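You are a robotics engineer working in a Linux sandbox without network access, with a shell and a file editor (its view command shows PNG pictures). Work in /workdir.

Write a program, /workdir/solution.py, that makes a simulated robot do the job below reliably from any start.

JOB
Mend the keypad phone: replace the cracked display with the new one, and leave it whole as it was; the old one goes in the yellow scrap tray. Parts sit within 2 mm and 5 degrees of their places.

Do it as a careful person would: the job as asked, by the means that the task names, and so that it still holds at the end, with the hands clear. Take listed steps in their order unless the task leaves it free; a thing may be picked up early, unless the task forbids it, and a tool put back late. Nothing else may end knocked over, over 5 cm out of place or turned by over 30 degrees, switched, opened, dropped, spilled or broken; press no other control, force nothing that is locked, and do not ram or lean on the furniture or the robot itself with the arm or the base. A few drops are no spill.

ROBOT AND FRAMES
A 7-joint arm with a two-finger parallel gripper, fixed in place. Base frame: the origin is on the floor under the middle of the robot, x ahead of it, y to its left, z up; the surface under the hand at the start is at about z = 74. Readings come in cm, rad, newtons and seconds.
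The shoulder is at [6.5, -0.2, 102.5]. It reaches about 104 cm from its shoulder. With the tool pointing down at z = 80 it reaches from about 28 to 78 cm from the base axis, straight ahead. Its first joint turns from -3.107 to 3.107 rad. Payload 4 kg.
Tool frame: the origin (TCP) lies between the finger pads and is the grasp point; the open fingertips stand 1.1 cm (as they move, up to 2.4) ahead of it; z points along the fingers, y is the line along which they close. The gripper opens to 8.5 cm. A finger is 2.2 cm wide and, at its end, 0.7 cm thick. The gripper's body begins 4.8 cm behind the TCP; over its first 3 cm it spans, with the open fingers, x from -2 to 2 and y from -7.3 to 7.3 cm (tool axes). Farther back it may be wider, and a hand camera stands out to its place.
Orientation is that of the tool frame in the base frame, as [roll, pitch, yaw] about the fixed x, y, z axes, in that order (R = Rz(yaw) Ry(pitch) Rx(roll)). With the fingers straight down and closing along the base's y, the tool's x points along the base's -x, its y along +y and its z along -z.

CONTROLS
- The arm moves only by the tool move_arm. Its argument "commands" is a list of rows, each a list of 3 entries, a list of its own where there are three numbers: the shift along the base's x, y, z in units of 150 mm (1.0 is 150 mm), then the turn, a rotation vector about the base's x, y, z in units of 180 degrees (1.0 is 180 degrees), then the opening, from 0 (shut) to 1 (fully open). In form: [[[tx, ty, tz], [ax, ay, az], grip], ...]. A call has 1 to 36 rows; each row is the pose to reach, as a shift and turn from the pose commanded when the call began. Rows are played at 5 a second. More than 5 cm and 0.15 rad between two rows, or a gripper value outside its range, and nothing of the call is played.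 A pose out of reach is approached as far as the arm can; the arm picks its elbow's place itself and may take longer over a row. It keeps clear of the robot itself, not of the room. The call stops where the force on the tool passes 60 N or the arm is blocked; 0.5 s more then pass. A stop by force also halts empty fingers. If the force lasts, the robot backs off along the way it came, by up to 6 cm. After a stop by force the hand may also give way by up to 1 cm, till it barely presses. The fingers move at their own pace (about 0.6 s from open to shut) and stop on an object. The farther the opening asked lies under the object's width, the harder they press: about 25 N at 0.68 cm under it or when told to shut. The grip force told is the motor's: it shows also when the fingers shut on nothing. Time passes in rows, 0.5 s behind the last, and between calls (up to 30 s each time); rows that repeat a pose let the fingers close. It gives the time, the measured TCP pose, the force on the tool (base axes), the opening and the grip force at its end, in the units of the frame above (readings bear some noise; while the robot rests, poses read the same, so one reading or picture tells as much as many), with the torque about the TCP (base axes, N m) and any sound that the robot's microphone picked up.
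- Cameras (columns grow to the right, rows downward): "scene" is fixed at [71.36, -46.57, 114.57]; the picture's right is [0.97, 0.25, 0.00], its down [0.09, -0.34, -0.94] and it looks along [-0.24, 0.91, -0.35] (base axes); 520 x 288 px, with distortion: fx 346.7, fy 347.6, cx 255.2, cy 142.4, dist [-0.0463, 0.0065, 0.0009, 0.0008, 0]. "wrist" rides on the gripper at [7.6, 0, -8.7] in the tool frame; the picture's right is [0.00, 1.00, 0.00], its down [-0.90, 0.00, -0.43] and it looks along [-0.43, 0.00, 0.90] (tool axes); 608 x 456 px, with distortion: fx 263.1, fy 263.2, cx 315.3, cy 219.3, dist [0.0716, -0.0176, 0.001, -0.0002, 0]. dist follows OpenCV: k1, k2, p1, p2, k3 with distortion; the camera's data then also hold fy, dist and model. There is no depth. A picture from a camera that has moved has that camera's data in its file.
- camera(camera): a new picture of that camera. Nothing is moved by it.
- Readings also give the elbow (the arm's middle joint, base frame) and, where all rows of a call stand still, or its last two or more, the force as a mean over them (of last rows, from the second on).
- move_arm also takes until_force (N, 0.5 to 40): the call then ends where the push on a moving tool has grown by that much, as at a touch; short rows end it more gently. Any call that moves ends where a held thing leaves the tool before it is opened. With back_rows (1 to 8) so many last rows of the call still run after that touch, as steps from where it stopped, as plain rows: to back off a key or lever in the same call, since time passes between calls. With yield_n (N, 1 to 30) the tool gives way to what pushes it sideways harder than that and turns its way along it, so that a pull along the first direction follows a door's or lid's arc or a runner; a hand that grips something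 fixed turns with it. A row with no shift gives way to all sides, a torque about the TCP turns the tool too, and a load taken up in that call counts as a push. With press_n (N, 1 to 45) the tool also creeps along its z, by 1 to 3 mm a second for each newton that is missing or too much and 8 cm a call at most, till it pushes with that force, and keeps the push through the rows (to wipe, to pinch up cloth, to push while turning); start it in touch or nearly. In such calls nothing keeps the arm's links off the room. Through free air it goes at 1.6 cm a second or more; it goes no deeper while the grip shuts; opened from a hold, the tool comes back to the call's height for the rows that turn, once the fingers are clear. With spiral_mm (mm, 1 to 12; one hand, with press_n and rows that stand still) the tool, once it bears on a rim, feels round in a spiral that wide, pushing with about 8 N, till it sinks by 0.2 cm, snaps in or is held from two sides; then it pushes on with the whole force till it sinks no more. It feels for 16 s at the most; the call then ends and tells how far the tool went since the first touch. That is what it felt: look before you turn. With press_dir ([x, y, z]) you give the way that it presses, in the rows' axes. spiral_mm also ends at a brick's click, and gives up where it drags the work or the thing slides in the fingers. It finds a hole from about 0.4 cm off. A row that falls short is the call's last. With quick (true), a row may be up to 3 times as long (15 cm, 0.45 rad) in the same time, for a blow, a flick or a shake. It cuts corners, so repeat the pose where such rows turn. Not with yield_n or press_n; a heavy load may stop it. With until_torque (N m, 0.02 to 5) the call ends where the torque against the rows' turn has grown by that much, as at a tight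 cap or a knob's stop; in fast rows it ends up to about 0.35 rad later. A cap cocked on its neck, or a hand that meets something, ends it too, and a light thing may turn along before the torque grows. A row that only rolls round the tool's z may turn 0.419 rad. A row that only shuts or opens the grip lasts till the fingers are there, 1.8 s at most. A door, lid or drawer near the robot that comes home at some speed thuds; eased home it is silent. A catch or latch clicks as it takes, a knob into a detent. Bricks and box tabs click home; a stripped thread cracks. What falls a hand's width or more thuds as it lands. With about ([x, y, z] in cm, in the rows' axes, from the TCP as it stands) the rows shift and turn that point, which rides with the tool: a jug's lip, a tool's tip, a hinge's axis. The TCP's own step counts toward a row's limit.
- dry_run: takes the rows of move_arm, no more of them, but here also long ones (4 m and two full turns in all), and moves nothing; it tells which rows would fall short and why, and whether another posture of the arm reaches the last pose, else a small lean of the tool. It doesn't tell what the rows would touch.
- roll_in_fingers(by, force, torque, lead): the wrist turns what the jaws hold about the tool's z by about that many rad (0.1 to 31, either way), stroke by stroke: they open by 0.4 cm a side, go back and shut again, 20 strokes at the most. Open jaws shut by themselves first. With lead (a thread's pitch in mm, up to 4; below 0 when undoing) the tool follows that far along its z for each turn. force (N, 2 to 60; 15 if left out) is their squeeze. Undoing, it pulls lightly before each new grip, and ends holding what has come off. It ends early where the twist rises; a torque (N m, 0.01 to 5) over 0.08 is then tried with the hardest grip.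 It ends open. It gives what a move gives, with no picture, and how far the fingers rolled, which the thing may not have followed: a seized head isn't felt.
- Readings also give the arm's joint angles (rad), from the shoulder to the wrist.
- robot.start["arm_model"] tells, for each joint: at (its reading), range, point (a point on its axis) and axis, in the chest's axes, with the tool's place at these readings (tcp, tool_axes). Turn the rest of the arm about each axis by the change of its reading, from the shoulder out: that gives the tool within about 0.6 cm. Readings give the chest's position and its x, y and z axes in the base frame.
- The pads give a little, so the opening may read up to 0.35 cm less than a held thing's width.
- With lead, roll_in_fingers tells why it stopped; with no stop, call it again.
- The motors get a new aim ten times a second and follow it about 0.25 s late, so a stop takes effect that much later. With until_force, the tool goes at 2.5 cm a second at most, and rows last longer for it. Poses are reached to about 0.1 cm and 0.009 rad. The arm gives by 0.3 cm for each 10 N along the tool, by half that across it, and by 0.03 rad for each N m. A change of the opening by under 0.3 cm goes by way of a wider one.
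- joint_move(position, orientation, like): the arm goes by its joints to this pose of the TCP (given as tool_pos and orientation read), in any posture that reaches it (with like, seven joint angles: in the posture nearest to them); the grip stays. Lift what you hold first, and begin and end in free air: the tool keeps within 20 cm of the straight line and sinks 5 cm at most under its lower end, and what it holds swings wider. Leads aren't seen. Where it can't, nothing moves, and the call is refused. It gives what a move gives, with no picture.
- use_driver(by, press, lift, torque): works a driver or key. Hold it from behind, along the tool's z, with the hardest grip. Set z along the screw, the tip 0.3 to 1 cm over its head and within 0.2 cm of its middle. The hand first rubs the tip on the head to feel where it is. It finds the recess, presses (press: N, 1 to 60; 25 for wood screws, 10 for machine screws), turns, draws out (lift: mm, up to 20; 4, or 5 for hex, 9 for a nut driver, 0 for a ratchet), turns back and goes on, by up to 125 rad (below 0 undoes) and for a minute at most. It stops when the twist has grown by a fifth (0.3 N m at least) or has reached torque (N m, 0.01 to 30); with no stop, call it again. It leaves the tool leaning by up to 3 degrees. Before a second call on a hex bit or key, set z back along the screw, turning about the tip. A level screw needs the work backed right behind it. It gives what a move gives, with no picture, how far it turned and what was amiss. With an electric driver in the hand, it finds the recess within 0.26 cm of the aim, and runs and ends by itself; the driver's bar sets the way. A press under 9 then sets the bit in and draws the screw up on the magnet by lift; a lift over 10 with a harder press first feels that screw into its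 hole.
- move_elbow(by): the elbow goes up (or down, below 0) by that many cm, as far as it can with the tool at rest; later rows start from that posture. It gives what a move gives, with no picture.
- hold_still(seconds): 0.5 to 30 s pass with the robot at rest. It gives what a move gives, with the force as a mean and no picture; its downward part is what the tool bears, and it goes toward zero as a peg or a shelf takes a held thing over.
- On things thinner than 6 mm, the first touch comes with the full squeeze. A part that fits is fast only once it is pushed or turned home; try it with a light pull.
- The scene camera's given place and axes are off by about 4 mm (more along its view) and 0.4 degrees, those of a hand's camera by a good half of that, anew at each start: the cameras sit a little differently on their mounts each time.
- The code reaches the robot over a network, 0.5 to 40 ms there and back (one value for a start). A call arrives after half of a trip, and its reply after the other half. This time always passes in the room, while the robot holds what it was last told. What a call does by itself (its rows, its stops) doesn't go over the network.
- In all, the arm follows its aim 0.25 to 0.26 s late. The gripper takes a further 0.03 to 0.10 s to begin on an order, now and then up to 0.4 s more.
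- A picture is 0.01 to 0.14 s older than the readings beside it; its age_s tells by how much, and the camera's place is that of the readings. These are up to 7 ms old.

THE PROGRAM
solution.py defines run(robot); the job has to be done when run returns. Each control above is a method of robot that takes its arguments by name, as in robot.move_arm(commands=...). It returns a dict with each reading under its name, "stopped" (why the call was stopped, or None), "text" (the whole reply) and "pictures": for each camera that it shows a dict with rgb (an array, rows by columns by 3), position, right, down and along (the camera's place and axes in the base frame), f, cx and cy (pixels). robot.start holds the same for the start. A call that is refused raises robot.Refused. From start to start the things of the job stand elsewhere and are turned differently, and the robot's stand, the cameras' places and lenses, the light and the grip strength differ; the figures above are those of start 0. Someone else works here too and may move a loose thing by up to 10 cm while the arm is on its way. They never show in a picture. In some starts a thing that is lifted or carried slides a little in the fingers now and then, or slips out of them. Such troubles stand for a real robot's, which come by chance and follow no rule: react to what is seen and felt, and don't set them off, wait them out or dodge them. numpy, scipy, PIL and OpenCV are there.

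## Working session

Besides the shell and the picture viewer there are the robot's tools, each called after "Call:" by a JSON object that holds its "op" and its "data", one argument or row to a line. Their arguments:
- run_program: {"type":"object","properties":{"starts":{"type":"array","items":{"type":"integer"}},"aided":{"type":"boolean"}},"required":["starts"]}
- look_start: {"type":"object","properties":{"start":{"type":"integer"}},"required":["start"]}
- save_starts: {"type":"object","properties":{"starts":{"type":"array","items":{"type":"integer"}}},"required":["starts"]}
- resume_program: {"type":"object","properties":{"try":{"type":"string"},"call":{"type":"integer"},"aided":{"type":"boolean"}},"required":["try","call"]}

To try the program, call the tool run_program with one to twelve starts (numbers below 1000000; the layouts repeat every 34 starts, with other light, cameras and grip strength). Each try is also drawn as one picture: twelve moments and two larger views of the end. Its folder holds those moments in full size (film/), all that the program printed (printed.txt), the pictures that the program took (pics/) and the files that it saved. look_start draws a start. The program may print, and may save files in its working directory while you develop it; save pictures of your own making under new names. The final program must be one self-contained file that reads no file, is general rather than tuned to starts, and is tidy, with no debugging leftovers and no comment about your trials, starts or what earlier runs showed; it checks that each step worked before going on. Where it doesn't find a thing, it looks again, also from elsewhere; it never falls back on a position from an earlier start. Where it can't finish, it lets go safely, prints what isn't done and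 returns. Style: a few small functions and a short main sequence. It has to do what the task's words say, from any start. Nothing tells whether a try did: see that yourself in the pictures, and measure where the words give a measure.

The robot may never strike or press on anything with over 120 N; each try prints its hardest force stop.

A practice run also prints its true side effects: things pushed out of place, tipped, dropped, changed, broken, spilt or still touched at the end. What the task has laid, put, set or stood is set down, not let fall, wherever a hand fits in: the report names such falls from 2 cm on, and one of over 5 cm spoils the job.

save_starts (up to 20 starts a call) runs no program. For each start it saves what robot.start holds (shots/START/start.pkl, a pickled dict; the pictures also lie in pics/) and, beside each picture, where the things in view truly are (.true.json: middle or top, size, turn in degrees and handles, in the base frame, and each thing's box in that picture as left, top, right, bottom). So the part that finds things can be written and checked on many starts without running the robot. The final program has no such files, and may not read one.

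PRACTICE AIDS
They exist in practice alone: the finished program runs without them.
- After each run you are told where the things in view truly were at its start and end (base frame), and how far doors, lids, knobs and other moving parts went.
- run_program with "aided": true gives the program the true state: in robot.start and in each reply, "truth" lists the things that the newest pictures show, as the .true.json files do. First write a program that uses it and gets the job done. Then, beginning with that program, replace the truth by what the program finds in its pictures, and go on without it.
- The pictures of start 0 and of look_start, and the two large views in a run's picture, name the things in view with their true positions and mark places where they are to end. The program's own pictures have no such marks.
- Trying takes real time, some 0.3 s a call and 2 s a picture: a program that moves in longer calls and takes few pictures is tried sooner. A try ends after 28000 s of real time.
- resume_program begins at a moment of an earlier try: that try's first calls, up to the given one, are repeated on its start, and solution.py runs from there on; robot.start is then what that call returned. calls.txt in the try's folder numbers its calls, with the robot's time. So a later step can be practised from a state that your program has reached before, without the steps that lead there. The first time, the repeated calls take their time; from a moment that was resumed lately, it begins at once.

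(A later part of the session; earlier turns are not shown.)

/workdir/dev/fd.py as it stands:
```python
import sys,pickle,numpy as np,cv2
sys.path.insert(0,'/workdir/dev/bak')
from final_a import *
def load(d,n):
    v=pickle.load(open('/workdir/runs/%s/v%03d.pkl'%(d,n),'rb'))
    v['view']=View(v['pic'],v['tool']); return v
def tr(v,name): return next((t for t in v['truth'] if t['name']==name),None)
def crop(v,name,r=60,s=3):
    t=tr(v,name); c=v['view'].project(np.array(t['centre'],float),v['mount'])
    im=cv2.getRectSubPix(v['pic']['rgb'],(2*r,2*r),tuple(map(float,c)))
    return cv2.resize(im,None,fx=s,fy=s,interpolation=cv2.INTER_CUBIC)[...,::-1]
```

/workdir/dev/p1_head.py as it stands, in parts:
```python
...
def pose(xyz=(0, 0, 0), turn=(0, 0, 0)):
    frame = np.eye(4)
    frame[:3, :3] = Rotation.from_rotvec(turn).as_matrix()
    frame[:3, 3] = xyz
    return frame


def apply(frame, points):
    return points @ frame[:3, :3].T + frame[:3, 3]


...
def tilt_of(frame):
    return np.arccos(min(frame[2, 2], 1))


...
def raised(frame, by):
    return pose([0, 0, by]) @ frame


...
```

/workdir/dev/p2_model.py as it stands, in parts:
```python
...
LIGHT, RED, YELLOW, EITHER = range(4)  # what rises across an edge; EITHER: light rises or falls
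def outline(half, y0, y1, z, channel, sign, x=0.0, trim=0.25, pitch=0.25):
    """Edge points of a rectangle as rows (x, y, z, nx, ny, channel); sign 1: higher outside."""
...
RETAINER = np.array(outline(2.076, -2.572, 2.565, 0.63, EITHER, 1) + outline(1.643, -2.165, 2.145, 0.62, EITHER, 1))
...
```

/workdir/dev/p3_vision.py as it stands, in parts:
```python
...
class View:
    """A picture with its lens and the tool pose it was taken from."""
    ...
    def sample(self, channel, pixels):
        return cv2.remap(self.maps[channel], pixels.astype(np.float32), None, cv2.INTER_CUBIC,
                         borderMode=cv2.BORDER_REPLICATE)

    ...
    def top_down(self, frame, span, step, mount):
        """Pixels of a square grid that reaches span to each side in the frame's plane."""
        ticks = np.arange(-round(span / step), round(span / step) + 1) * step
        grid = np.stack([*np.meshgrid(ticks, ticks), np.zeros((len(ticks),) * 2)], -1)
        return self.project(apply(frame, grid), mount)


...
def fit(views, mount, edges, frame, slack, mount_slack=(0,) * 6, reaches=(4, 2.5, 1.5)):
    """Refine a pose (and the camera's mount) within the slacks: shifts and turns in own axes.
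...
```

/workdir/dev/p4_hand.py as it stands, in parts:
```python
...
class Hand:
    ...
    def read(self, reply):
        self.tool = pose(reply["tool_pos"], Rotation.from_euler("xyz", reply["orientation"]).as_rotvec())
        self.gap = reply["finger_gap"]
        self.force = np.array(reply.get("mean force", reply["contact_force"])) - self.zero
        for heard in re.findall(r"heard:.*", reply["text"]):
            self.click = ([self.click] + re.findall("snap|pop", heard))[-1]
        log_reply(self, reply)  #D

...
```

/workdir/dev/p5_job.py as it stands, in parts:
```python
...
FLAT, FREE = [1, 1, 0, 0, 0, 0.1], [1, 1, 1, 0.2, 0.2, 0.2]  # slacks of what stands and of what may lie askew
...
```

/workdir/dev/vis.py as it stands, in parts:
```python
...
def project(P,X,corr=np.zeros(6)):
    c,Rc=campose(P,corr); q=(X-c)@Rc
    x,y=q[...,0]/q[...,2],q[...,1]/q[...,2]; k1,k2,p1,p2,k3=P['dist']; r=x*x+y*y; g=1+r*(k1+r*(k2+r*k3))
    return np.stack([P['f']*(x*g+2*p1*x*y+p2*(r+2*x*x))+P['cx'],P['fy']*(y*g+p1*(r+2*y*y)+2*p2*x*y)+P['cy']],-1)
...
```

View /workdir/dev/z1.png

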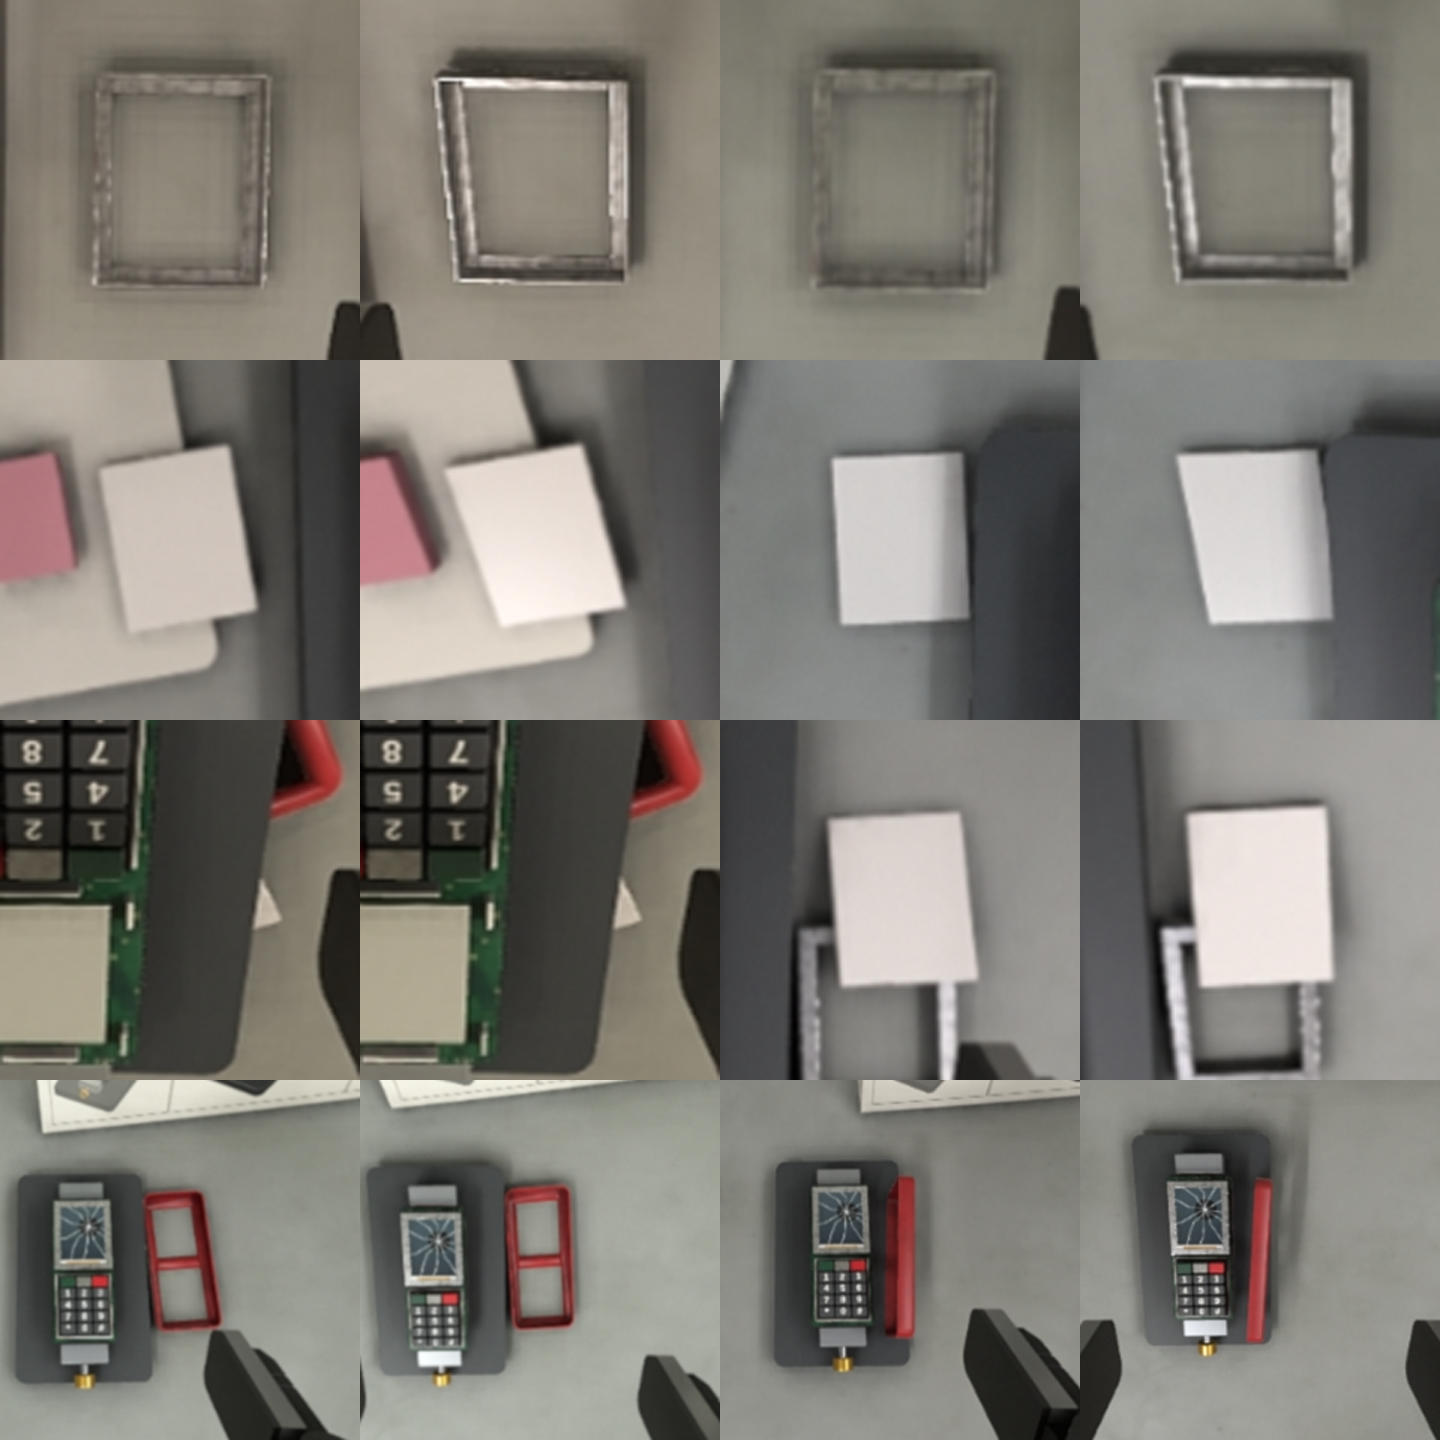

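```bash
cd /workdir; cat >> dev/fd.py <<'EOF'
import glob,os,re
R,N,C,S='display retainer','new display','cracked display','red front shell'
def pairs(d):
    """consecutive looks (3 calls apart) of a run"""
    ns=sorted(int(f[-7:-4]) for f in glob.glob('/workdir/runs/%s/v*.pkl'%d))
    log=open('/workdir/runs/%s/log.txt'%d).read()
    out=[]
    for m in re.finditer(r'#(\d+) sight (.*?) (17|27) ',log):
        n=int(m[1])
        if n in ns and ns.index(n)>0: out.append((ns[ns.index(n)-1],n,m[2],int(m[3])))
    return sorted(set(out))
def true_pose(t):
    yaw=np.radians((t['yaw']+45+90)%180-90-45)
    return pose([*t['centre'][:2],t['foot_top_z'][0]],[0,0,yaw])
EOF
cat > dev/m32.py <<'EOF'
from fd import *
np.set_printoptions(precision=2,suppress=True,linewidth=200)
cases=[]
for d in ('016_start20','016_start26'):
    for a,b,name,dist in pairs(d):
        if name!='retainer' or dist!=17: continue
        va,vb=load(d,a),load(d,b); t=tr(vb,R)
        if t and tr(va,R) and t['centre']==tr(va,R)['centre'] and t['tilt']>170: cases.append((d,b,[va['view'],vb['view']],vb['mount'],true_pose(t)))
print(len(cases))
M={'up':RETAINER}
for nm,outer in (('E',EITHER),('L',LIGHT)):
  for h,l,z in ((2.1,2.58,0.66),(2.14,2.62,0.66),(2.17,2.65,0.66)):
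    M['%s%.2f'%(nm,h)]=np.array(outline(h,-l,l,z,outer,-1)+outline(1.65,-2.155,2.155,0.04,EITHER,1))
for k,E in M.items():
    q=[];e=[]
    for d,b,views,mount,at in cases:
        f,_,ql=fit(views,mount,E,at,FREE); q.append(ql); e.append((inv(at)@f)[:3,3])
    print(k,np.array(q),np.mean(e,0),np.std(e,0))
EOF
cd dev; python m32.py
```

```text
16
up [0.86 0.79 0.94 0.89 0.87 0.86 0.84 0.92 0.83 0.85 0.8  0.75 0.73 0.73 0.76 0.88] [ 0.02  0.05 -0.04] [0.04 0.04 0.06]
E2.10 [0.97 0.95 0.95 0.91 0.92 0.95 0.86 0.93 0.88 0.92 0.81 0.81 0.86 0.91 0.89 0.96] [-0.    0.04 -0.02] [0.03 0.04 0.1 ]
E2.14 [0.97 0.88 0.8  0.79 0.78 0.83 0.81 0.86 0.85 0.92 0.85 0.82 0.75 0.86 0.77 0.87] [-0.01  0.03 -0.08] [0.03 0.04 0.11]
E2.17 [0.85 0.85 0.81 0.84 0.76 0.83 0.81 0.92 0.82 0.77 0.79 0.71 0.71 0.69 0.71 0.63] [-0.01  0.   -0.16] [0.04 0.03 0.06]
L2.10 [0.96 0.94 0.8  0.91 0.85 0.82 0.96 0.97 0.88 0.68 0.88 0.79 0.7  0.82 0.8  0.86] [0.   0.01 0.02] [0.03 0.04 0.09]
L2.14 [0.95 0.84 0.62 0.52 0.7  0.56 0.85 0.66 0.88 0.67 0.81 0.71 0.71 0.8  0.74 0.82] [-0.01 -0.01 -0.03] [0.03 0.04 0.1 ]
L2.17 [0.53 0.63 0.4  0.38 0.46 0.36 0.64 0.61 0.78 0.56 0.46 0.38 0.46 0.58 0.59 0.45] [-0.01 -0.02 -0.1 ] [0.03 0.04 0.08]
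```

```bash
cd /workdir/dev; cat > m33.py <<'EOF'
from fd import *
up,down=[],[]
for dd in sorted(glob.glob('/workdir/runs/01[6-9]_*')+glob.glob('/workdir/runs/02[02]_*')):
    d=dd.split('/')[-1]
    if not os.path.exists(dd+'/log.txt'): continue
    for a,b,name,dist in pairs(d):
        if name!='retainer' or dist!=17: continue
        va,vb=load(d,a),load(d,b); t=tr(vb,R)
        if not(t and tr(va,R) and t['centre']==tr(va,R)['centre']): continue
        p=true_pose(t)
        c=dict(d=d,n=b,pics=[va['pic'],vb['pic']],tools=[va['tool'],vb['tool']],mount=vb['mount'],at=p,tilt=t['tilt'],phone=vb['phone'])
        (down if t['tilt']>170 else up if t['tilt']<10 else []).append(c)
print(len(up),len(down))
pickle.dump((up,down),open('/tmp/ret.pkl','wb'))
def rect(c,k,z):
    v=View(c['pics'][k],c['tools'][k]); px=v.top_down(raised(c['at'],z),3.4,0.035,c['mount'])
    return cv2.remap(c['pics'][k]['rgb'],px.astype(np.float32),None,cv2.INTER_CUBIC)[::-1,:,::-1]
b=[c for c in up if c['at'][2,3]<74.3]
rows=[np.hstack([rect(c,k,0.64) for c in cs for k in (0,1)]) for cs in (down[0:8:2],down[8:16:2],b[0:40:10],b[40:80:10],b[80:120:10])]
cv2.imwrite('z1.png',np.vstack(rows))
EOF
python m33.py
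```

```text
204 16Traceback (most recent call last):
  File "/workdir/dev/m33.py", line 20, in <module>
    cv2.imwrite('z1.png',np.vstack(rows))
                         ~~~~~~~~~^^^^^^
    return _nx.concatenate(arrs, 0, dtype=dtype, casting=casting)
           ~~~~~~~~~~~~~~~^^^^^^^^^^^^^^^^^^^^^^^^^^^^^^^^^^^^^^^
ValueError: all the input array dimensions except for the concatenation axis must match exactly, but along dimension 1, the array at index 0 has size 1560 and the array at index 4 has size 1170
```

View /workdir/dev/z1.png

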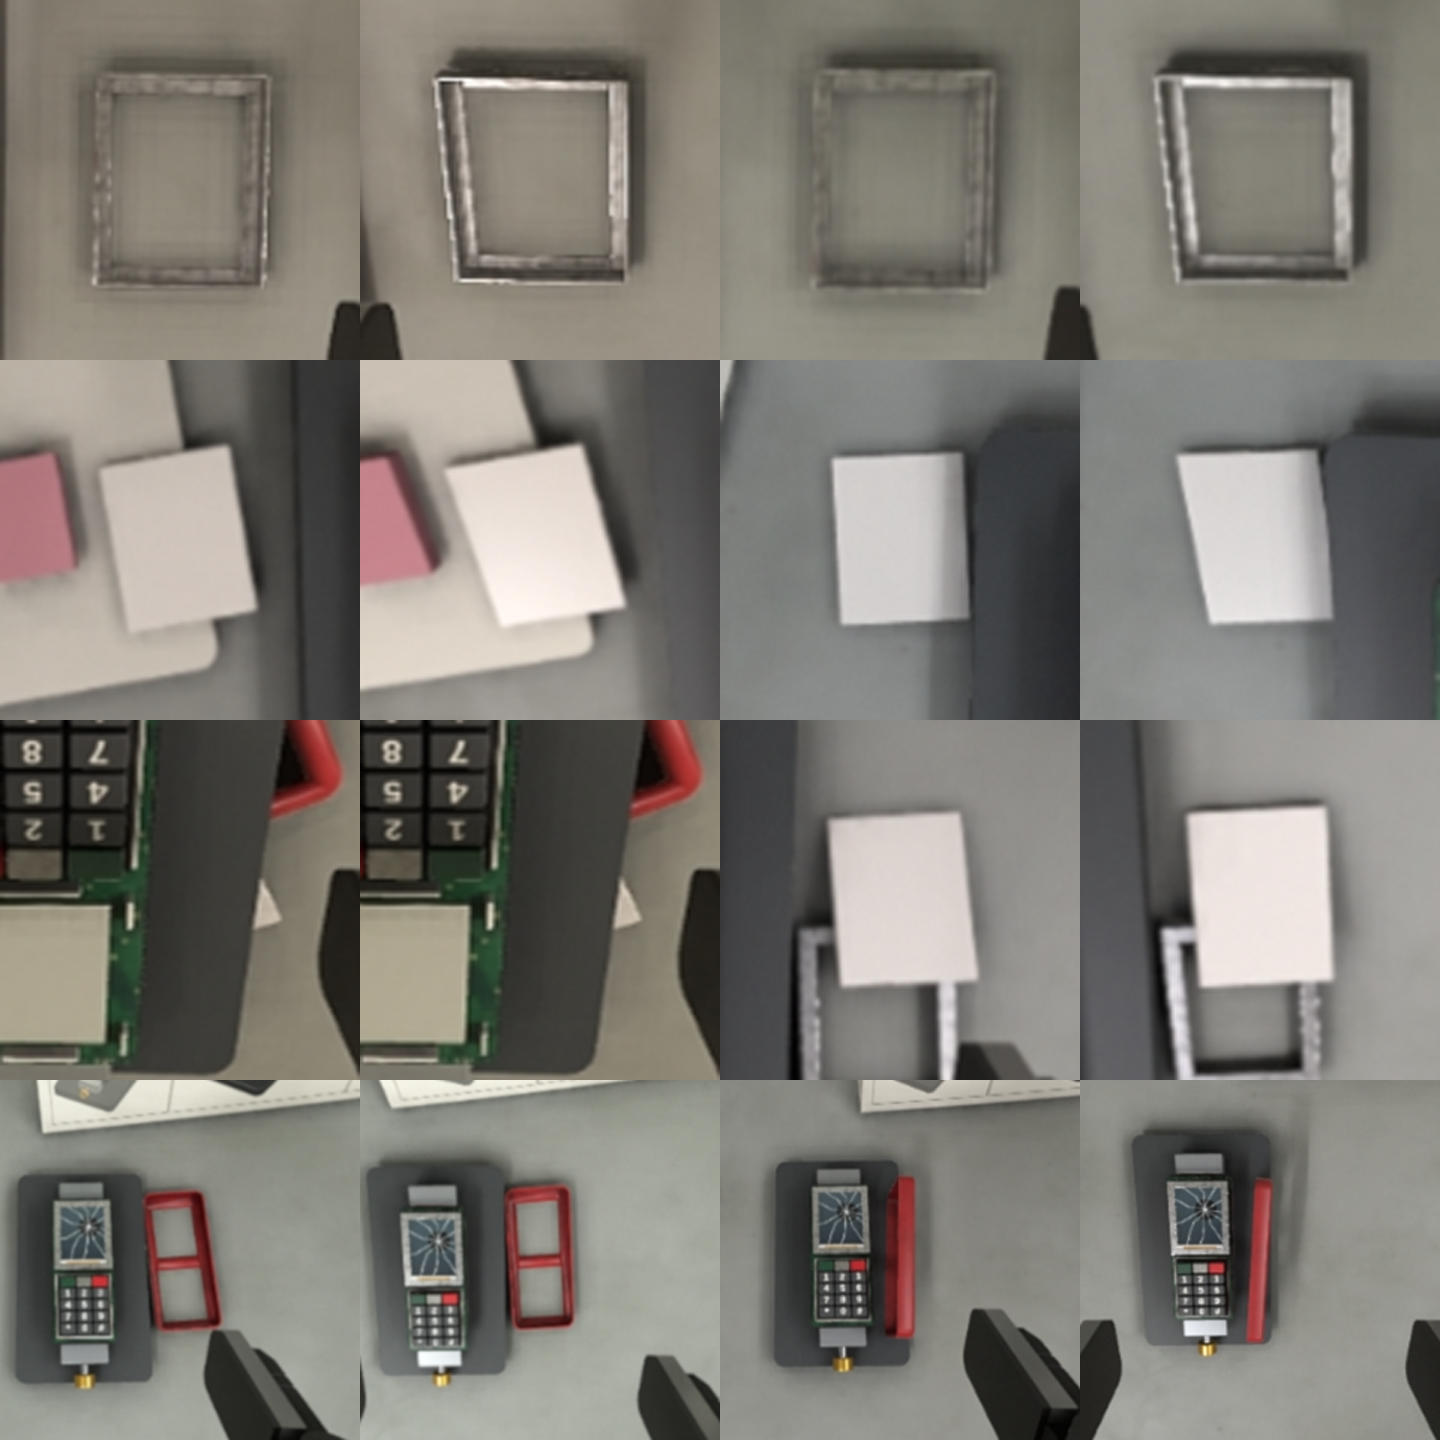

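```bash
cd /workdir/dev; python - <<'EOF'
from fd import *
up,down=pickle.load(open('/tmp/ret.pkl','rb'))
def rect(c,k,z):
    v=View(c['pics'][k],c['tools'][k]); px=v.top_down(raised(c['at'],z),3.4,0.035,c['mount'])
    return cv2.remap(c['pics'][k]['rgb'],px.astype(np.float32),None,cv2.INTER_CUBIC)[::-1,:,::-1]
b=[c for c in up if c['at'][2,3]<74.3]
rows=[np.hstack([rect(c,k,0.64) for c in cs for k in (0,1)]) for cs in (down[0:8:2],down[8:16:2],b[0:40:10],b[40:80:10])]
cv2.imwrite('z1.png',np.vstack(rows))
EOF
```

```text
(no output)
```

View /workdir/dev/z1.png

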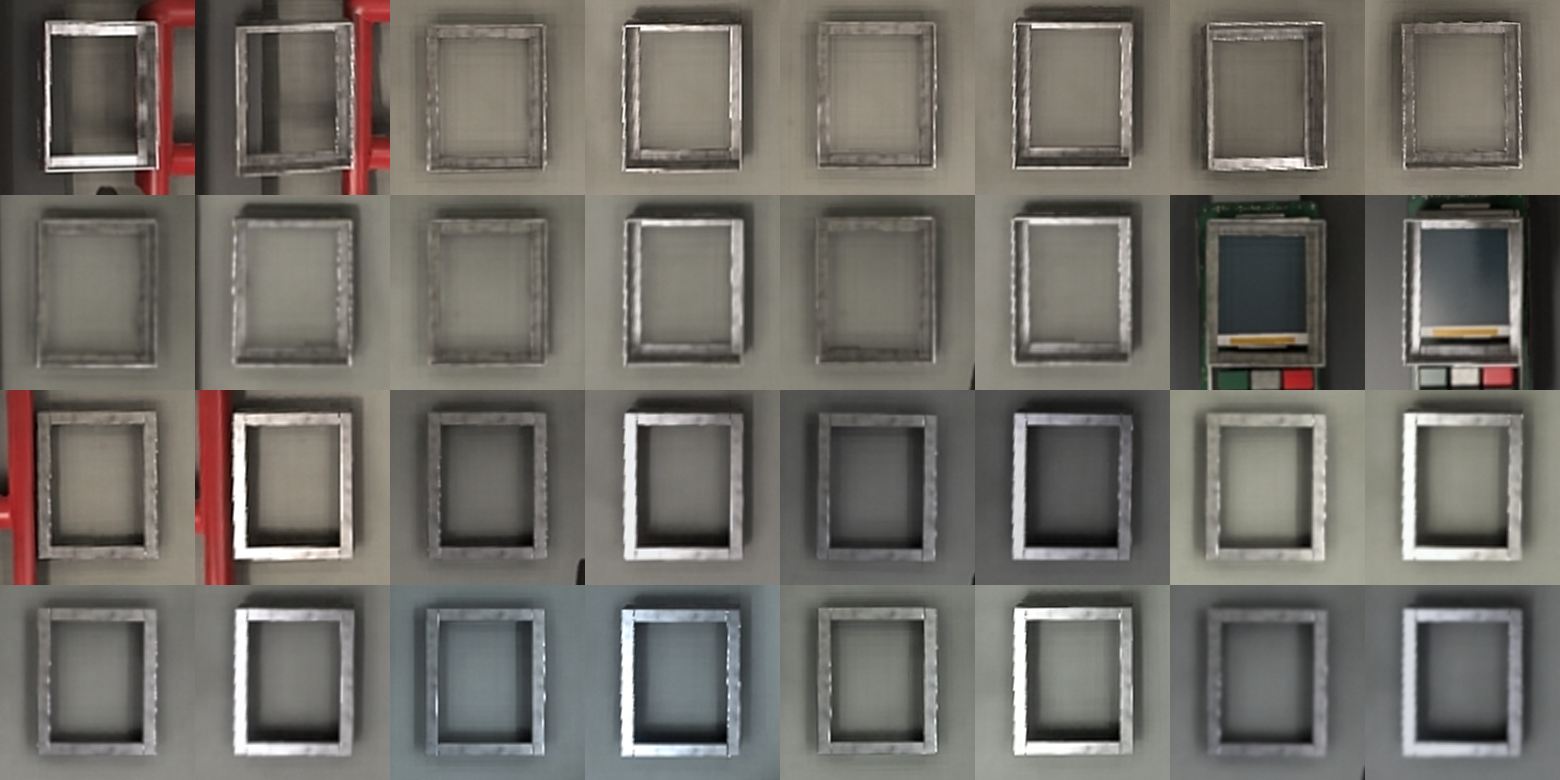

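```bash
cd /workdir/dev; cat > m34.py <<'EOF'
from fd import *
from multiprocessing import Pool
np.set_printoptions(precision=2,suppress=True,linewidth=200)
up,down=pickle.load(open('/tmp/ret.pkl','rb'))
B=np.array(outline(2.09,-2.58,2.58,0.66,EITHER,-1)+outline(1.65,-2.155,2.155,0.04,EITHER,1))
B2=np.array(outline(2.09,-2.58,2.58,0.66,EITHER,-1)+outline(1.65,-2.155,2.155,0.08,EITHER,1)+outline(2.0,-2.5,2.5,0.66,LIGHT,1))
IN=np.array(outline(1.45,-1.95,1.95,0.63,LIGHT,1,trim=0,pitch=0.1))[:,:3]
def one(c):
    views=[View(p,t) for p,t in zip(c['pics'],c['tools'])]; m=c['mount']
    f,_,q=fit(views,m,RETAINER,c['at'],FREE)
    g,_,qb=fit(views,m,B,f,FREE)
    g2,_,qb2=fit(views,m,B2,f,FREE)
    sh=[]
    for v in views:
        a=v.sample(LIGHT,v.project(apply(g,IN),m)[None]); mid=v.sample(LIGHT,v.project(apply(g,IN*[0.3,0.3,1]),m)[None])
        sh.append(np.percentile(a,15)/np.median(mid))
    return q,qb,qb2,*sh,c['at'][2,3]-74,tilt_of(f),tilt_of(g)
if __name__=='__main__':
    with Pool(4) as p: U=np.array(p.map(one,up)); D=np.array(p.map(one,down))
    print(D)
    for nm,X in (('bench',U[U[:,5]<0.3]),('high',U[U[:,5]>=0.3])):
        print(nm,len(X)); print(np.percentile(X,[0,2,10,50,90,98,100],axis=0)); print('diff',np.sort(X[:,0]-X[:,1])[:8],np.sort(X[:,0]-X[:,2])[:8])
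    print(np.sort(D[:,0]-D[:,1]),np.sort(D[:,0]-D[:,2]))
EOF
nproc; time OMP_NUM_THREADS=1 python m34.py
```

```text
2
[[0.86 0.97 0.57 0.68 0.74 1.   0.11 0.14]
 [0.79 0.95 0.65 0.54 0.73 1.   0.04 0.14]
 [0.94 0.94 0.64 0.73 0.72 0.   0.06 0.03]
 [0.89 0.92 0.59 0.77 0.75 0.   0.08 0.05]
 [0.87 0.93 0.59 0.77 0.73 0.   0.04 0.05]
 [0.86 0.96 0.61 0.73 0.72 0.   0.04 0.05]
 [0.84 0.93 0.75 0.79 0.68 0.   0.06 0.03]
 [0.92 0.96 0.62 0.72 0.67 0.   0.07 0.05]
 [0.83 0.87 0.47 0.69 0.69 0.   0.06 0.07]
 [0.85 0.92 0.71 0.71 0.74 0.   0.06 0.05]
 [0.8  0.9  0.56 0.73 0.79 0.   0.05 0.05]
 [0.75 0.85 0.57 0.7  0.8  0.   0.04 0.04]
 [0.73 0.85 0.51 0.71 0.82 0.   0.07 0.04]
 [0.73 0.91 0.45 0.73 0.81 0.   0.05 0.05]
 [0.76 0.88 0.76 0.4  0.55 4.2  0.04 0.01]
 [0.88 0.96 0.8  0.8  0.55 4.2  0.01 0.02]]
bench 108
[[0.93 0.59 0.21 0.13 0.11 0.   0.   0.  ]
 [0.94 0.6  0.21 0.19 0.13 0.   0.   0.  ]
 [0.95 0.61 0.22 0.22 0.18 0.   0.   0.01]
 [0.98 0.67 0.27 0.34 0.22 0.   0.01 0.03]
 [1.   0.77 0.35 0.38 0.28 0.   0.01 0.05]
 [1.   0.83 0.43 0.4  0.32 0.   0.02 0.07]
 [1.   0.91 0.49 0.41 0.34 0.   0.02 0.08]]
diff [0.08 0.11 0.15 0.17 0.18 0.19 0.19 0.2 ] [0.49 0.55 0.56 0.56 0.57 0.59 0.59 0.6 ]
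high 96
[[0.66 0.61 0.23 0.17 0.13 1.1  0.   0.  ]
 [0.75 0.63 0.23 0.4  0.16 1.37 0.   0.  ]
 [0.86 0.68 0.26 0.51 0.22 1.4  0.   0.01]
 [0.95 0.75 0.29 0.87 0.71 3.6  0.01 0.02]
 [1.   0.82 0.42 0.93 0.79 3.6  0.02 0.05]
 [1.   0.85 0.47 0.95 0.87 3.61 0.09 0.11]
 [1.   0.88 0.56 0.98 0.89 4.1  0.15 0.17]]
diff [-0.04 -0.01  0.04  0.04  0.08  0.08  0.09  0.09] [0.36 0.42 0.44 0.45 0.46 0.46 0.47 0.48]
[-0.18 -0.16 -0.12 -0.12 -0.11 -0.1  -0.1  -0.1  -0.09 -0.08 -0.08 -0.05 -0.04 -0.04 -0.03 -0.  ] [-0.    0.08  0.09  0.13  0.14  0.18  0.22  0.24  0.26  0.28  0.28  0.29  0.3   0.3   0.3   0.36]
real	0m20.035s
user	0m38.162s
sys	0m0.501s
```

```bash
cd /workdir/dev; cat > m35.py <<'EOF'
from fd import *
np.set_printoptions(precision=2,suppress=True,linewidth=200)
DB=np.array(outline(1.8,-2.3,2.3,0.33,LIGHT,-1,pitch=0.2))
def feats(views,m,at):
    o=[]
    for v in views:
        px=v.top_down(raised(at,0.33),1.5,0.1,m); l=v.sample(LIGHT,px)
        rim=v.sample(LIGHT,v.project(apply(at,np.array(outline(1.72,-2.2,2.2,0.33,0,1))[:,:3]),m)[None])
        o+=[l.mean(),l.std()/l.mean(),np.median(l)/np.median(rim),v.sample(YELLOW,px).mean()/l.mean(),v.sample(RED,px).mean()/l.mean()]
    return np.array(o)
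def rep(tag,views,m,at):
    f,_,q=fit(views,m,DB,at,FREE); print(tag,'q %.2f'%q,(inv(at)@f)[:3,3],feats(views,m,f))
for d,nm,pn in (('018_start45',N,'new display'),('019_start52',N,'new display'),('018_start46',C,'cracked display'),('016_start23',C,'cracked display'),('016_start24',C,'cracked display')):
    k=0
    for a,b,name,dist in pairs(d):
        va,vb=load(d,a),load(d,b); t=tr(vb,nm)
        if name==pn and t and tr(va,nm) and t['tilt']>150 and k<3:
            k+=1; rep('%s %d %d t%d'%(d,b,dist,t['tilt']),[va['view'],vb['view']],vb['mount'],true_pose(t))
print('pad / seated')
for s in range(56,68):
    d='020_start%d'%s; done=set()
    for a,b,name,dist in pairs(d):
        if name!='phone': continue
        va,vb=load(d,a),load(d,b); P=vb['phone']
        inph=[n for n in (N,C,R,S) if tr(vb,n) and norm(np.subtract(tr(vb,n)['centre'][:2],P[:2,3]))<3]
        key=tuple(inph)
        if key in done or key not in ((),(N,)) or (key and s>58): continue
        done.add(key); rep('%s %d %s'%(d,b,'new' if key else 'pad'),[va['view'],vb['view']],vb['mount'],P@pose([0,2.4,3.82 if key else 3.5]))
EOF
python m35.py
```

```text
018_start45 258 17 t180 q 1.00 [-0.03  0.   -0.16] [0.77 0.01 1.03 0.04 0.05 0.9  0.03 1.07 0.03 0.05]
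018_start45 264 17 t180 q 0.96 [-0.03  0.   -0.12] [0.73 0.04 1.01 0.05 0.06 0.78 0.01 1.02 0.04 0.05]
018_start45 270 27 t180 q 1.00 [-0.02  0.02 -0.12] [0.84 0.01 1.04 0.04 0.05 0.85 0.01 1.07 0.04 0.05]
019_start52 254 17 t180 q 0.94 [ 0.05  0.01 -0.08] [0.77 0.1  1.01 0.   0.02 0.82 0.08 1.03 0.   0.02]
019_start52 260 27 t180 q 1.00 [ 0.06  0.06 -0.08] [0.78 0.09 1.11 0.   0.02 0.79 0.09 1.04 0.   0.02]
019_start52 266 17 t180 q 0.34 [-0.02  0.01  0.  ] [ 0.81  0.18  1.44 -0.    0.01  0.74  0.35  1.39  0.    0.02]
018_start46 250 17 t167 q 1.00 [ 0.03 -0.03  0.41] [0.84 0.01 1.05 0.02 0.04 0.91 0.01 1.02 0.02 0.04]
018_start46 256 27 t167 q 1.00 [ 0.05 -0.03  0.47] [0.81 0.01 1.08 0.02 0.04 0.87 0.01 1.08 0.02 0.04]
018_start46 263 17 t167 q 0.97 [ 0.05 -0.05  0.46] [0.79 0.01 1.03 0.02 0.04 0.75 0.04 1.04 0.03 0.04]
016_start23 242 17 t156 q 1.00 [-0.16  0.03  0.75] [ 0.79  0.07  1.02  0.    0.03  0.8   0.06  0.99 -0.    0.02]
016_start23 248 17 t156 q 0.71 [-0.18 -0.01  0.58] [0.69 0.17 3.45 0.01 0.03 0.79 0.07 2.15 0.   0.03]
016_start23 254 27 t156 q 1.00 [-0.18  0.02  0.67] [ 0.74  0.06  1.06  0.    0.03  0.88  0.06  1.1  -0.    0.02]
016_start24 148 17 t156 q 1.00 [0.12 0.01 0.63] [0.78 0.05 0.98 0.09 0.07 0.8  0.06 0.99 0.09 0.07]
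016_start24 154 17 t156 q 1.00 [ 0.13 -0.02  0.64] [0.44 0.13 0.96 0.16 0.1  0.67 0.06 1.04 0.1  0.08]
016_start24 160 27 t156 q 1.00 [0.1  0.06 0.6 ] [0.81 0.06 1.04 0.1  0.08 0.83 0.08 1.12 0.09 0.07]
pad / seated
020_start56 153 pad q 0.26 [-0.1   0.17  0.62] [0.58 0.14 2.51 0.1  0.05 0.66 0.24 2.4  0.07 0.05]
020_start56 192 new q 0.83 [ 0.04 -0.06  0.  ] [ 0.25  0.08  0.32 -0.03 -0.12  0.26  0.1   0.33 -0.04 -0.11]
020_start57 159 pad q 0.53 [-0.28  0.17  0.02] [0.56 0.22 2.21 0.08 0.04 0.84 0.25 1.52 0.02 0.01]
020_start57 201 new q 0.93 [ 0.02  0.   -0.03] [ 0.25  0.07  0.31 -0.07 -0.12  0.31  0.18  0.38 -0.07 -0.08]
020_start58 158 pad q 0.20 [-0.12  0.18 -0.04] [0.47 0.18 3.1  0.12 0.02 0.72 0.3  2.33 0.04 0.01]
020_start58 200 new q 0.97 [-0.04 -0.04 -0.  ] [ 0.22  0.07  0.27 -0.04 -0.16  0.25  0.2   0.28 -0.05 -0.14]
020_start59 154 pad q 0.27 [-0.1   0.15  0.59] [ 0.58  0.14  2.52  0.06 -0.01  0.79  0.22  2.41  0.02 -0.01]
020_start60 160 pad q 0.26 [-0.18  0.16  0.57] [0.46 0.19 2.6  0.07 0.01 0.63 0.32 2.13 0.02 0.01]
020_start61 153 pad q 0.35 [-0.29  0.18 -0.04] [0.46 0.22 1.81 0.11 0.03 0.68 0.27 1.82 0.06 0.03]
020_start62 146 pad q 0.23 [0.18 0.15 0.27] [0.45 0.19 1.87 0.08 0.01 0.75 0.29 2.73 0.   0.  ]
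020_start63 163 pad q 0.27 [-0.11  0.13  0.5 ] [0.36 0.16 2.75 0.15 0.02 0.58 0.23 2.46 0.07 0.01]
020_start64 153 pad q 0.27 [0.16 0.15 0.23] [ 0.47  0.18  1.94  0.09 -0.    0.64  0.3   3.03  0.04 -0.  ]
020_start65 159 pad q 0.51 [-0.23  0.16  0.56] [ 0.53  0.19  2.57  0.03  0.02  0.62  0.27  1.87 -0.02  0.01]
020_start66 171 pad q 0.39 [-0.29  0.19 -0.02] [0.46 0.23 1.76 0.11 0.05 0.64 0.28 1.64 0.04 0.05]
020_start67 170 pad q 0.29 [0.17 0.15 0.16] [0.42 0.18 2.15 0.07 0.01 0.71 0.31 3.05 0.02 0.01]
```

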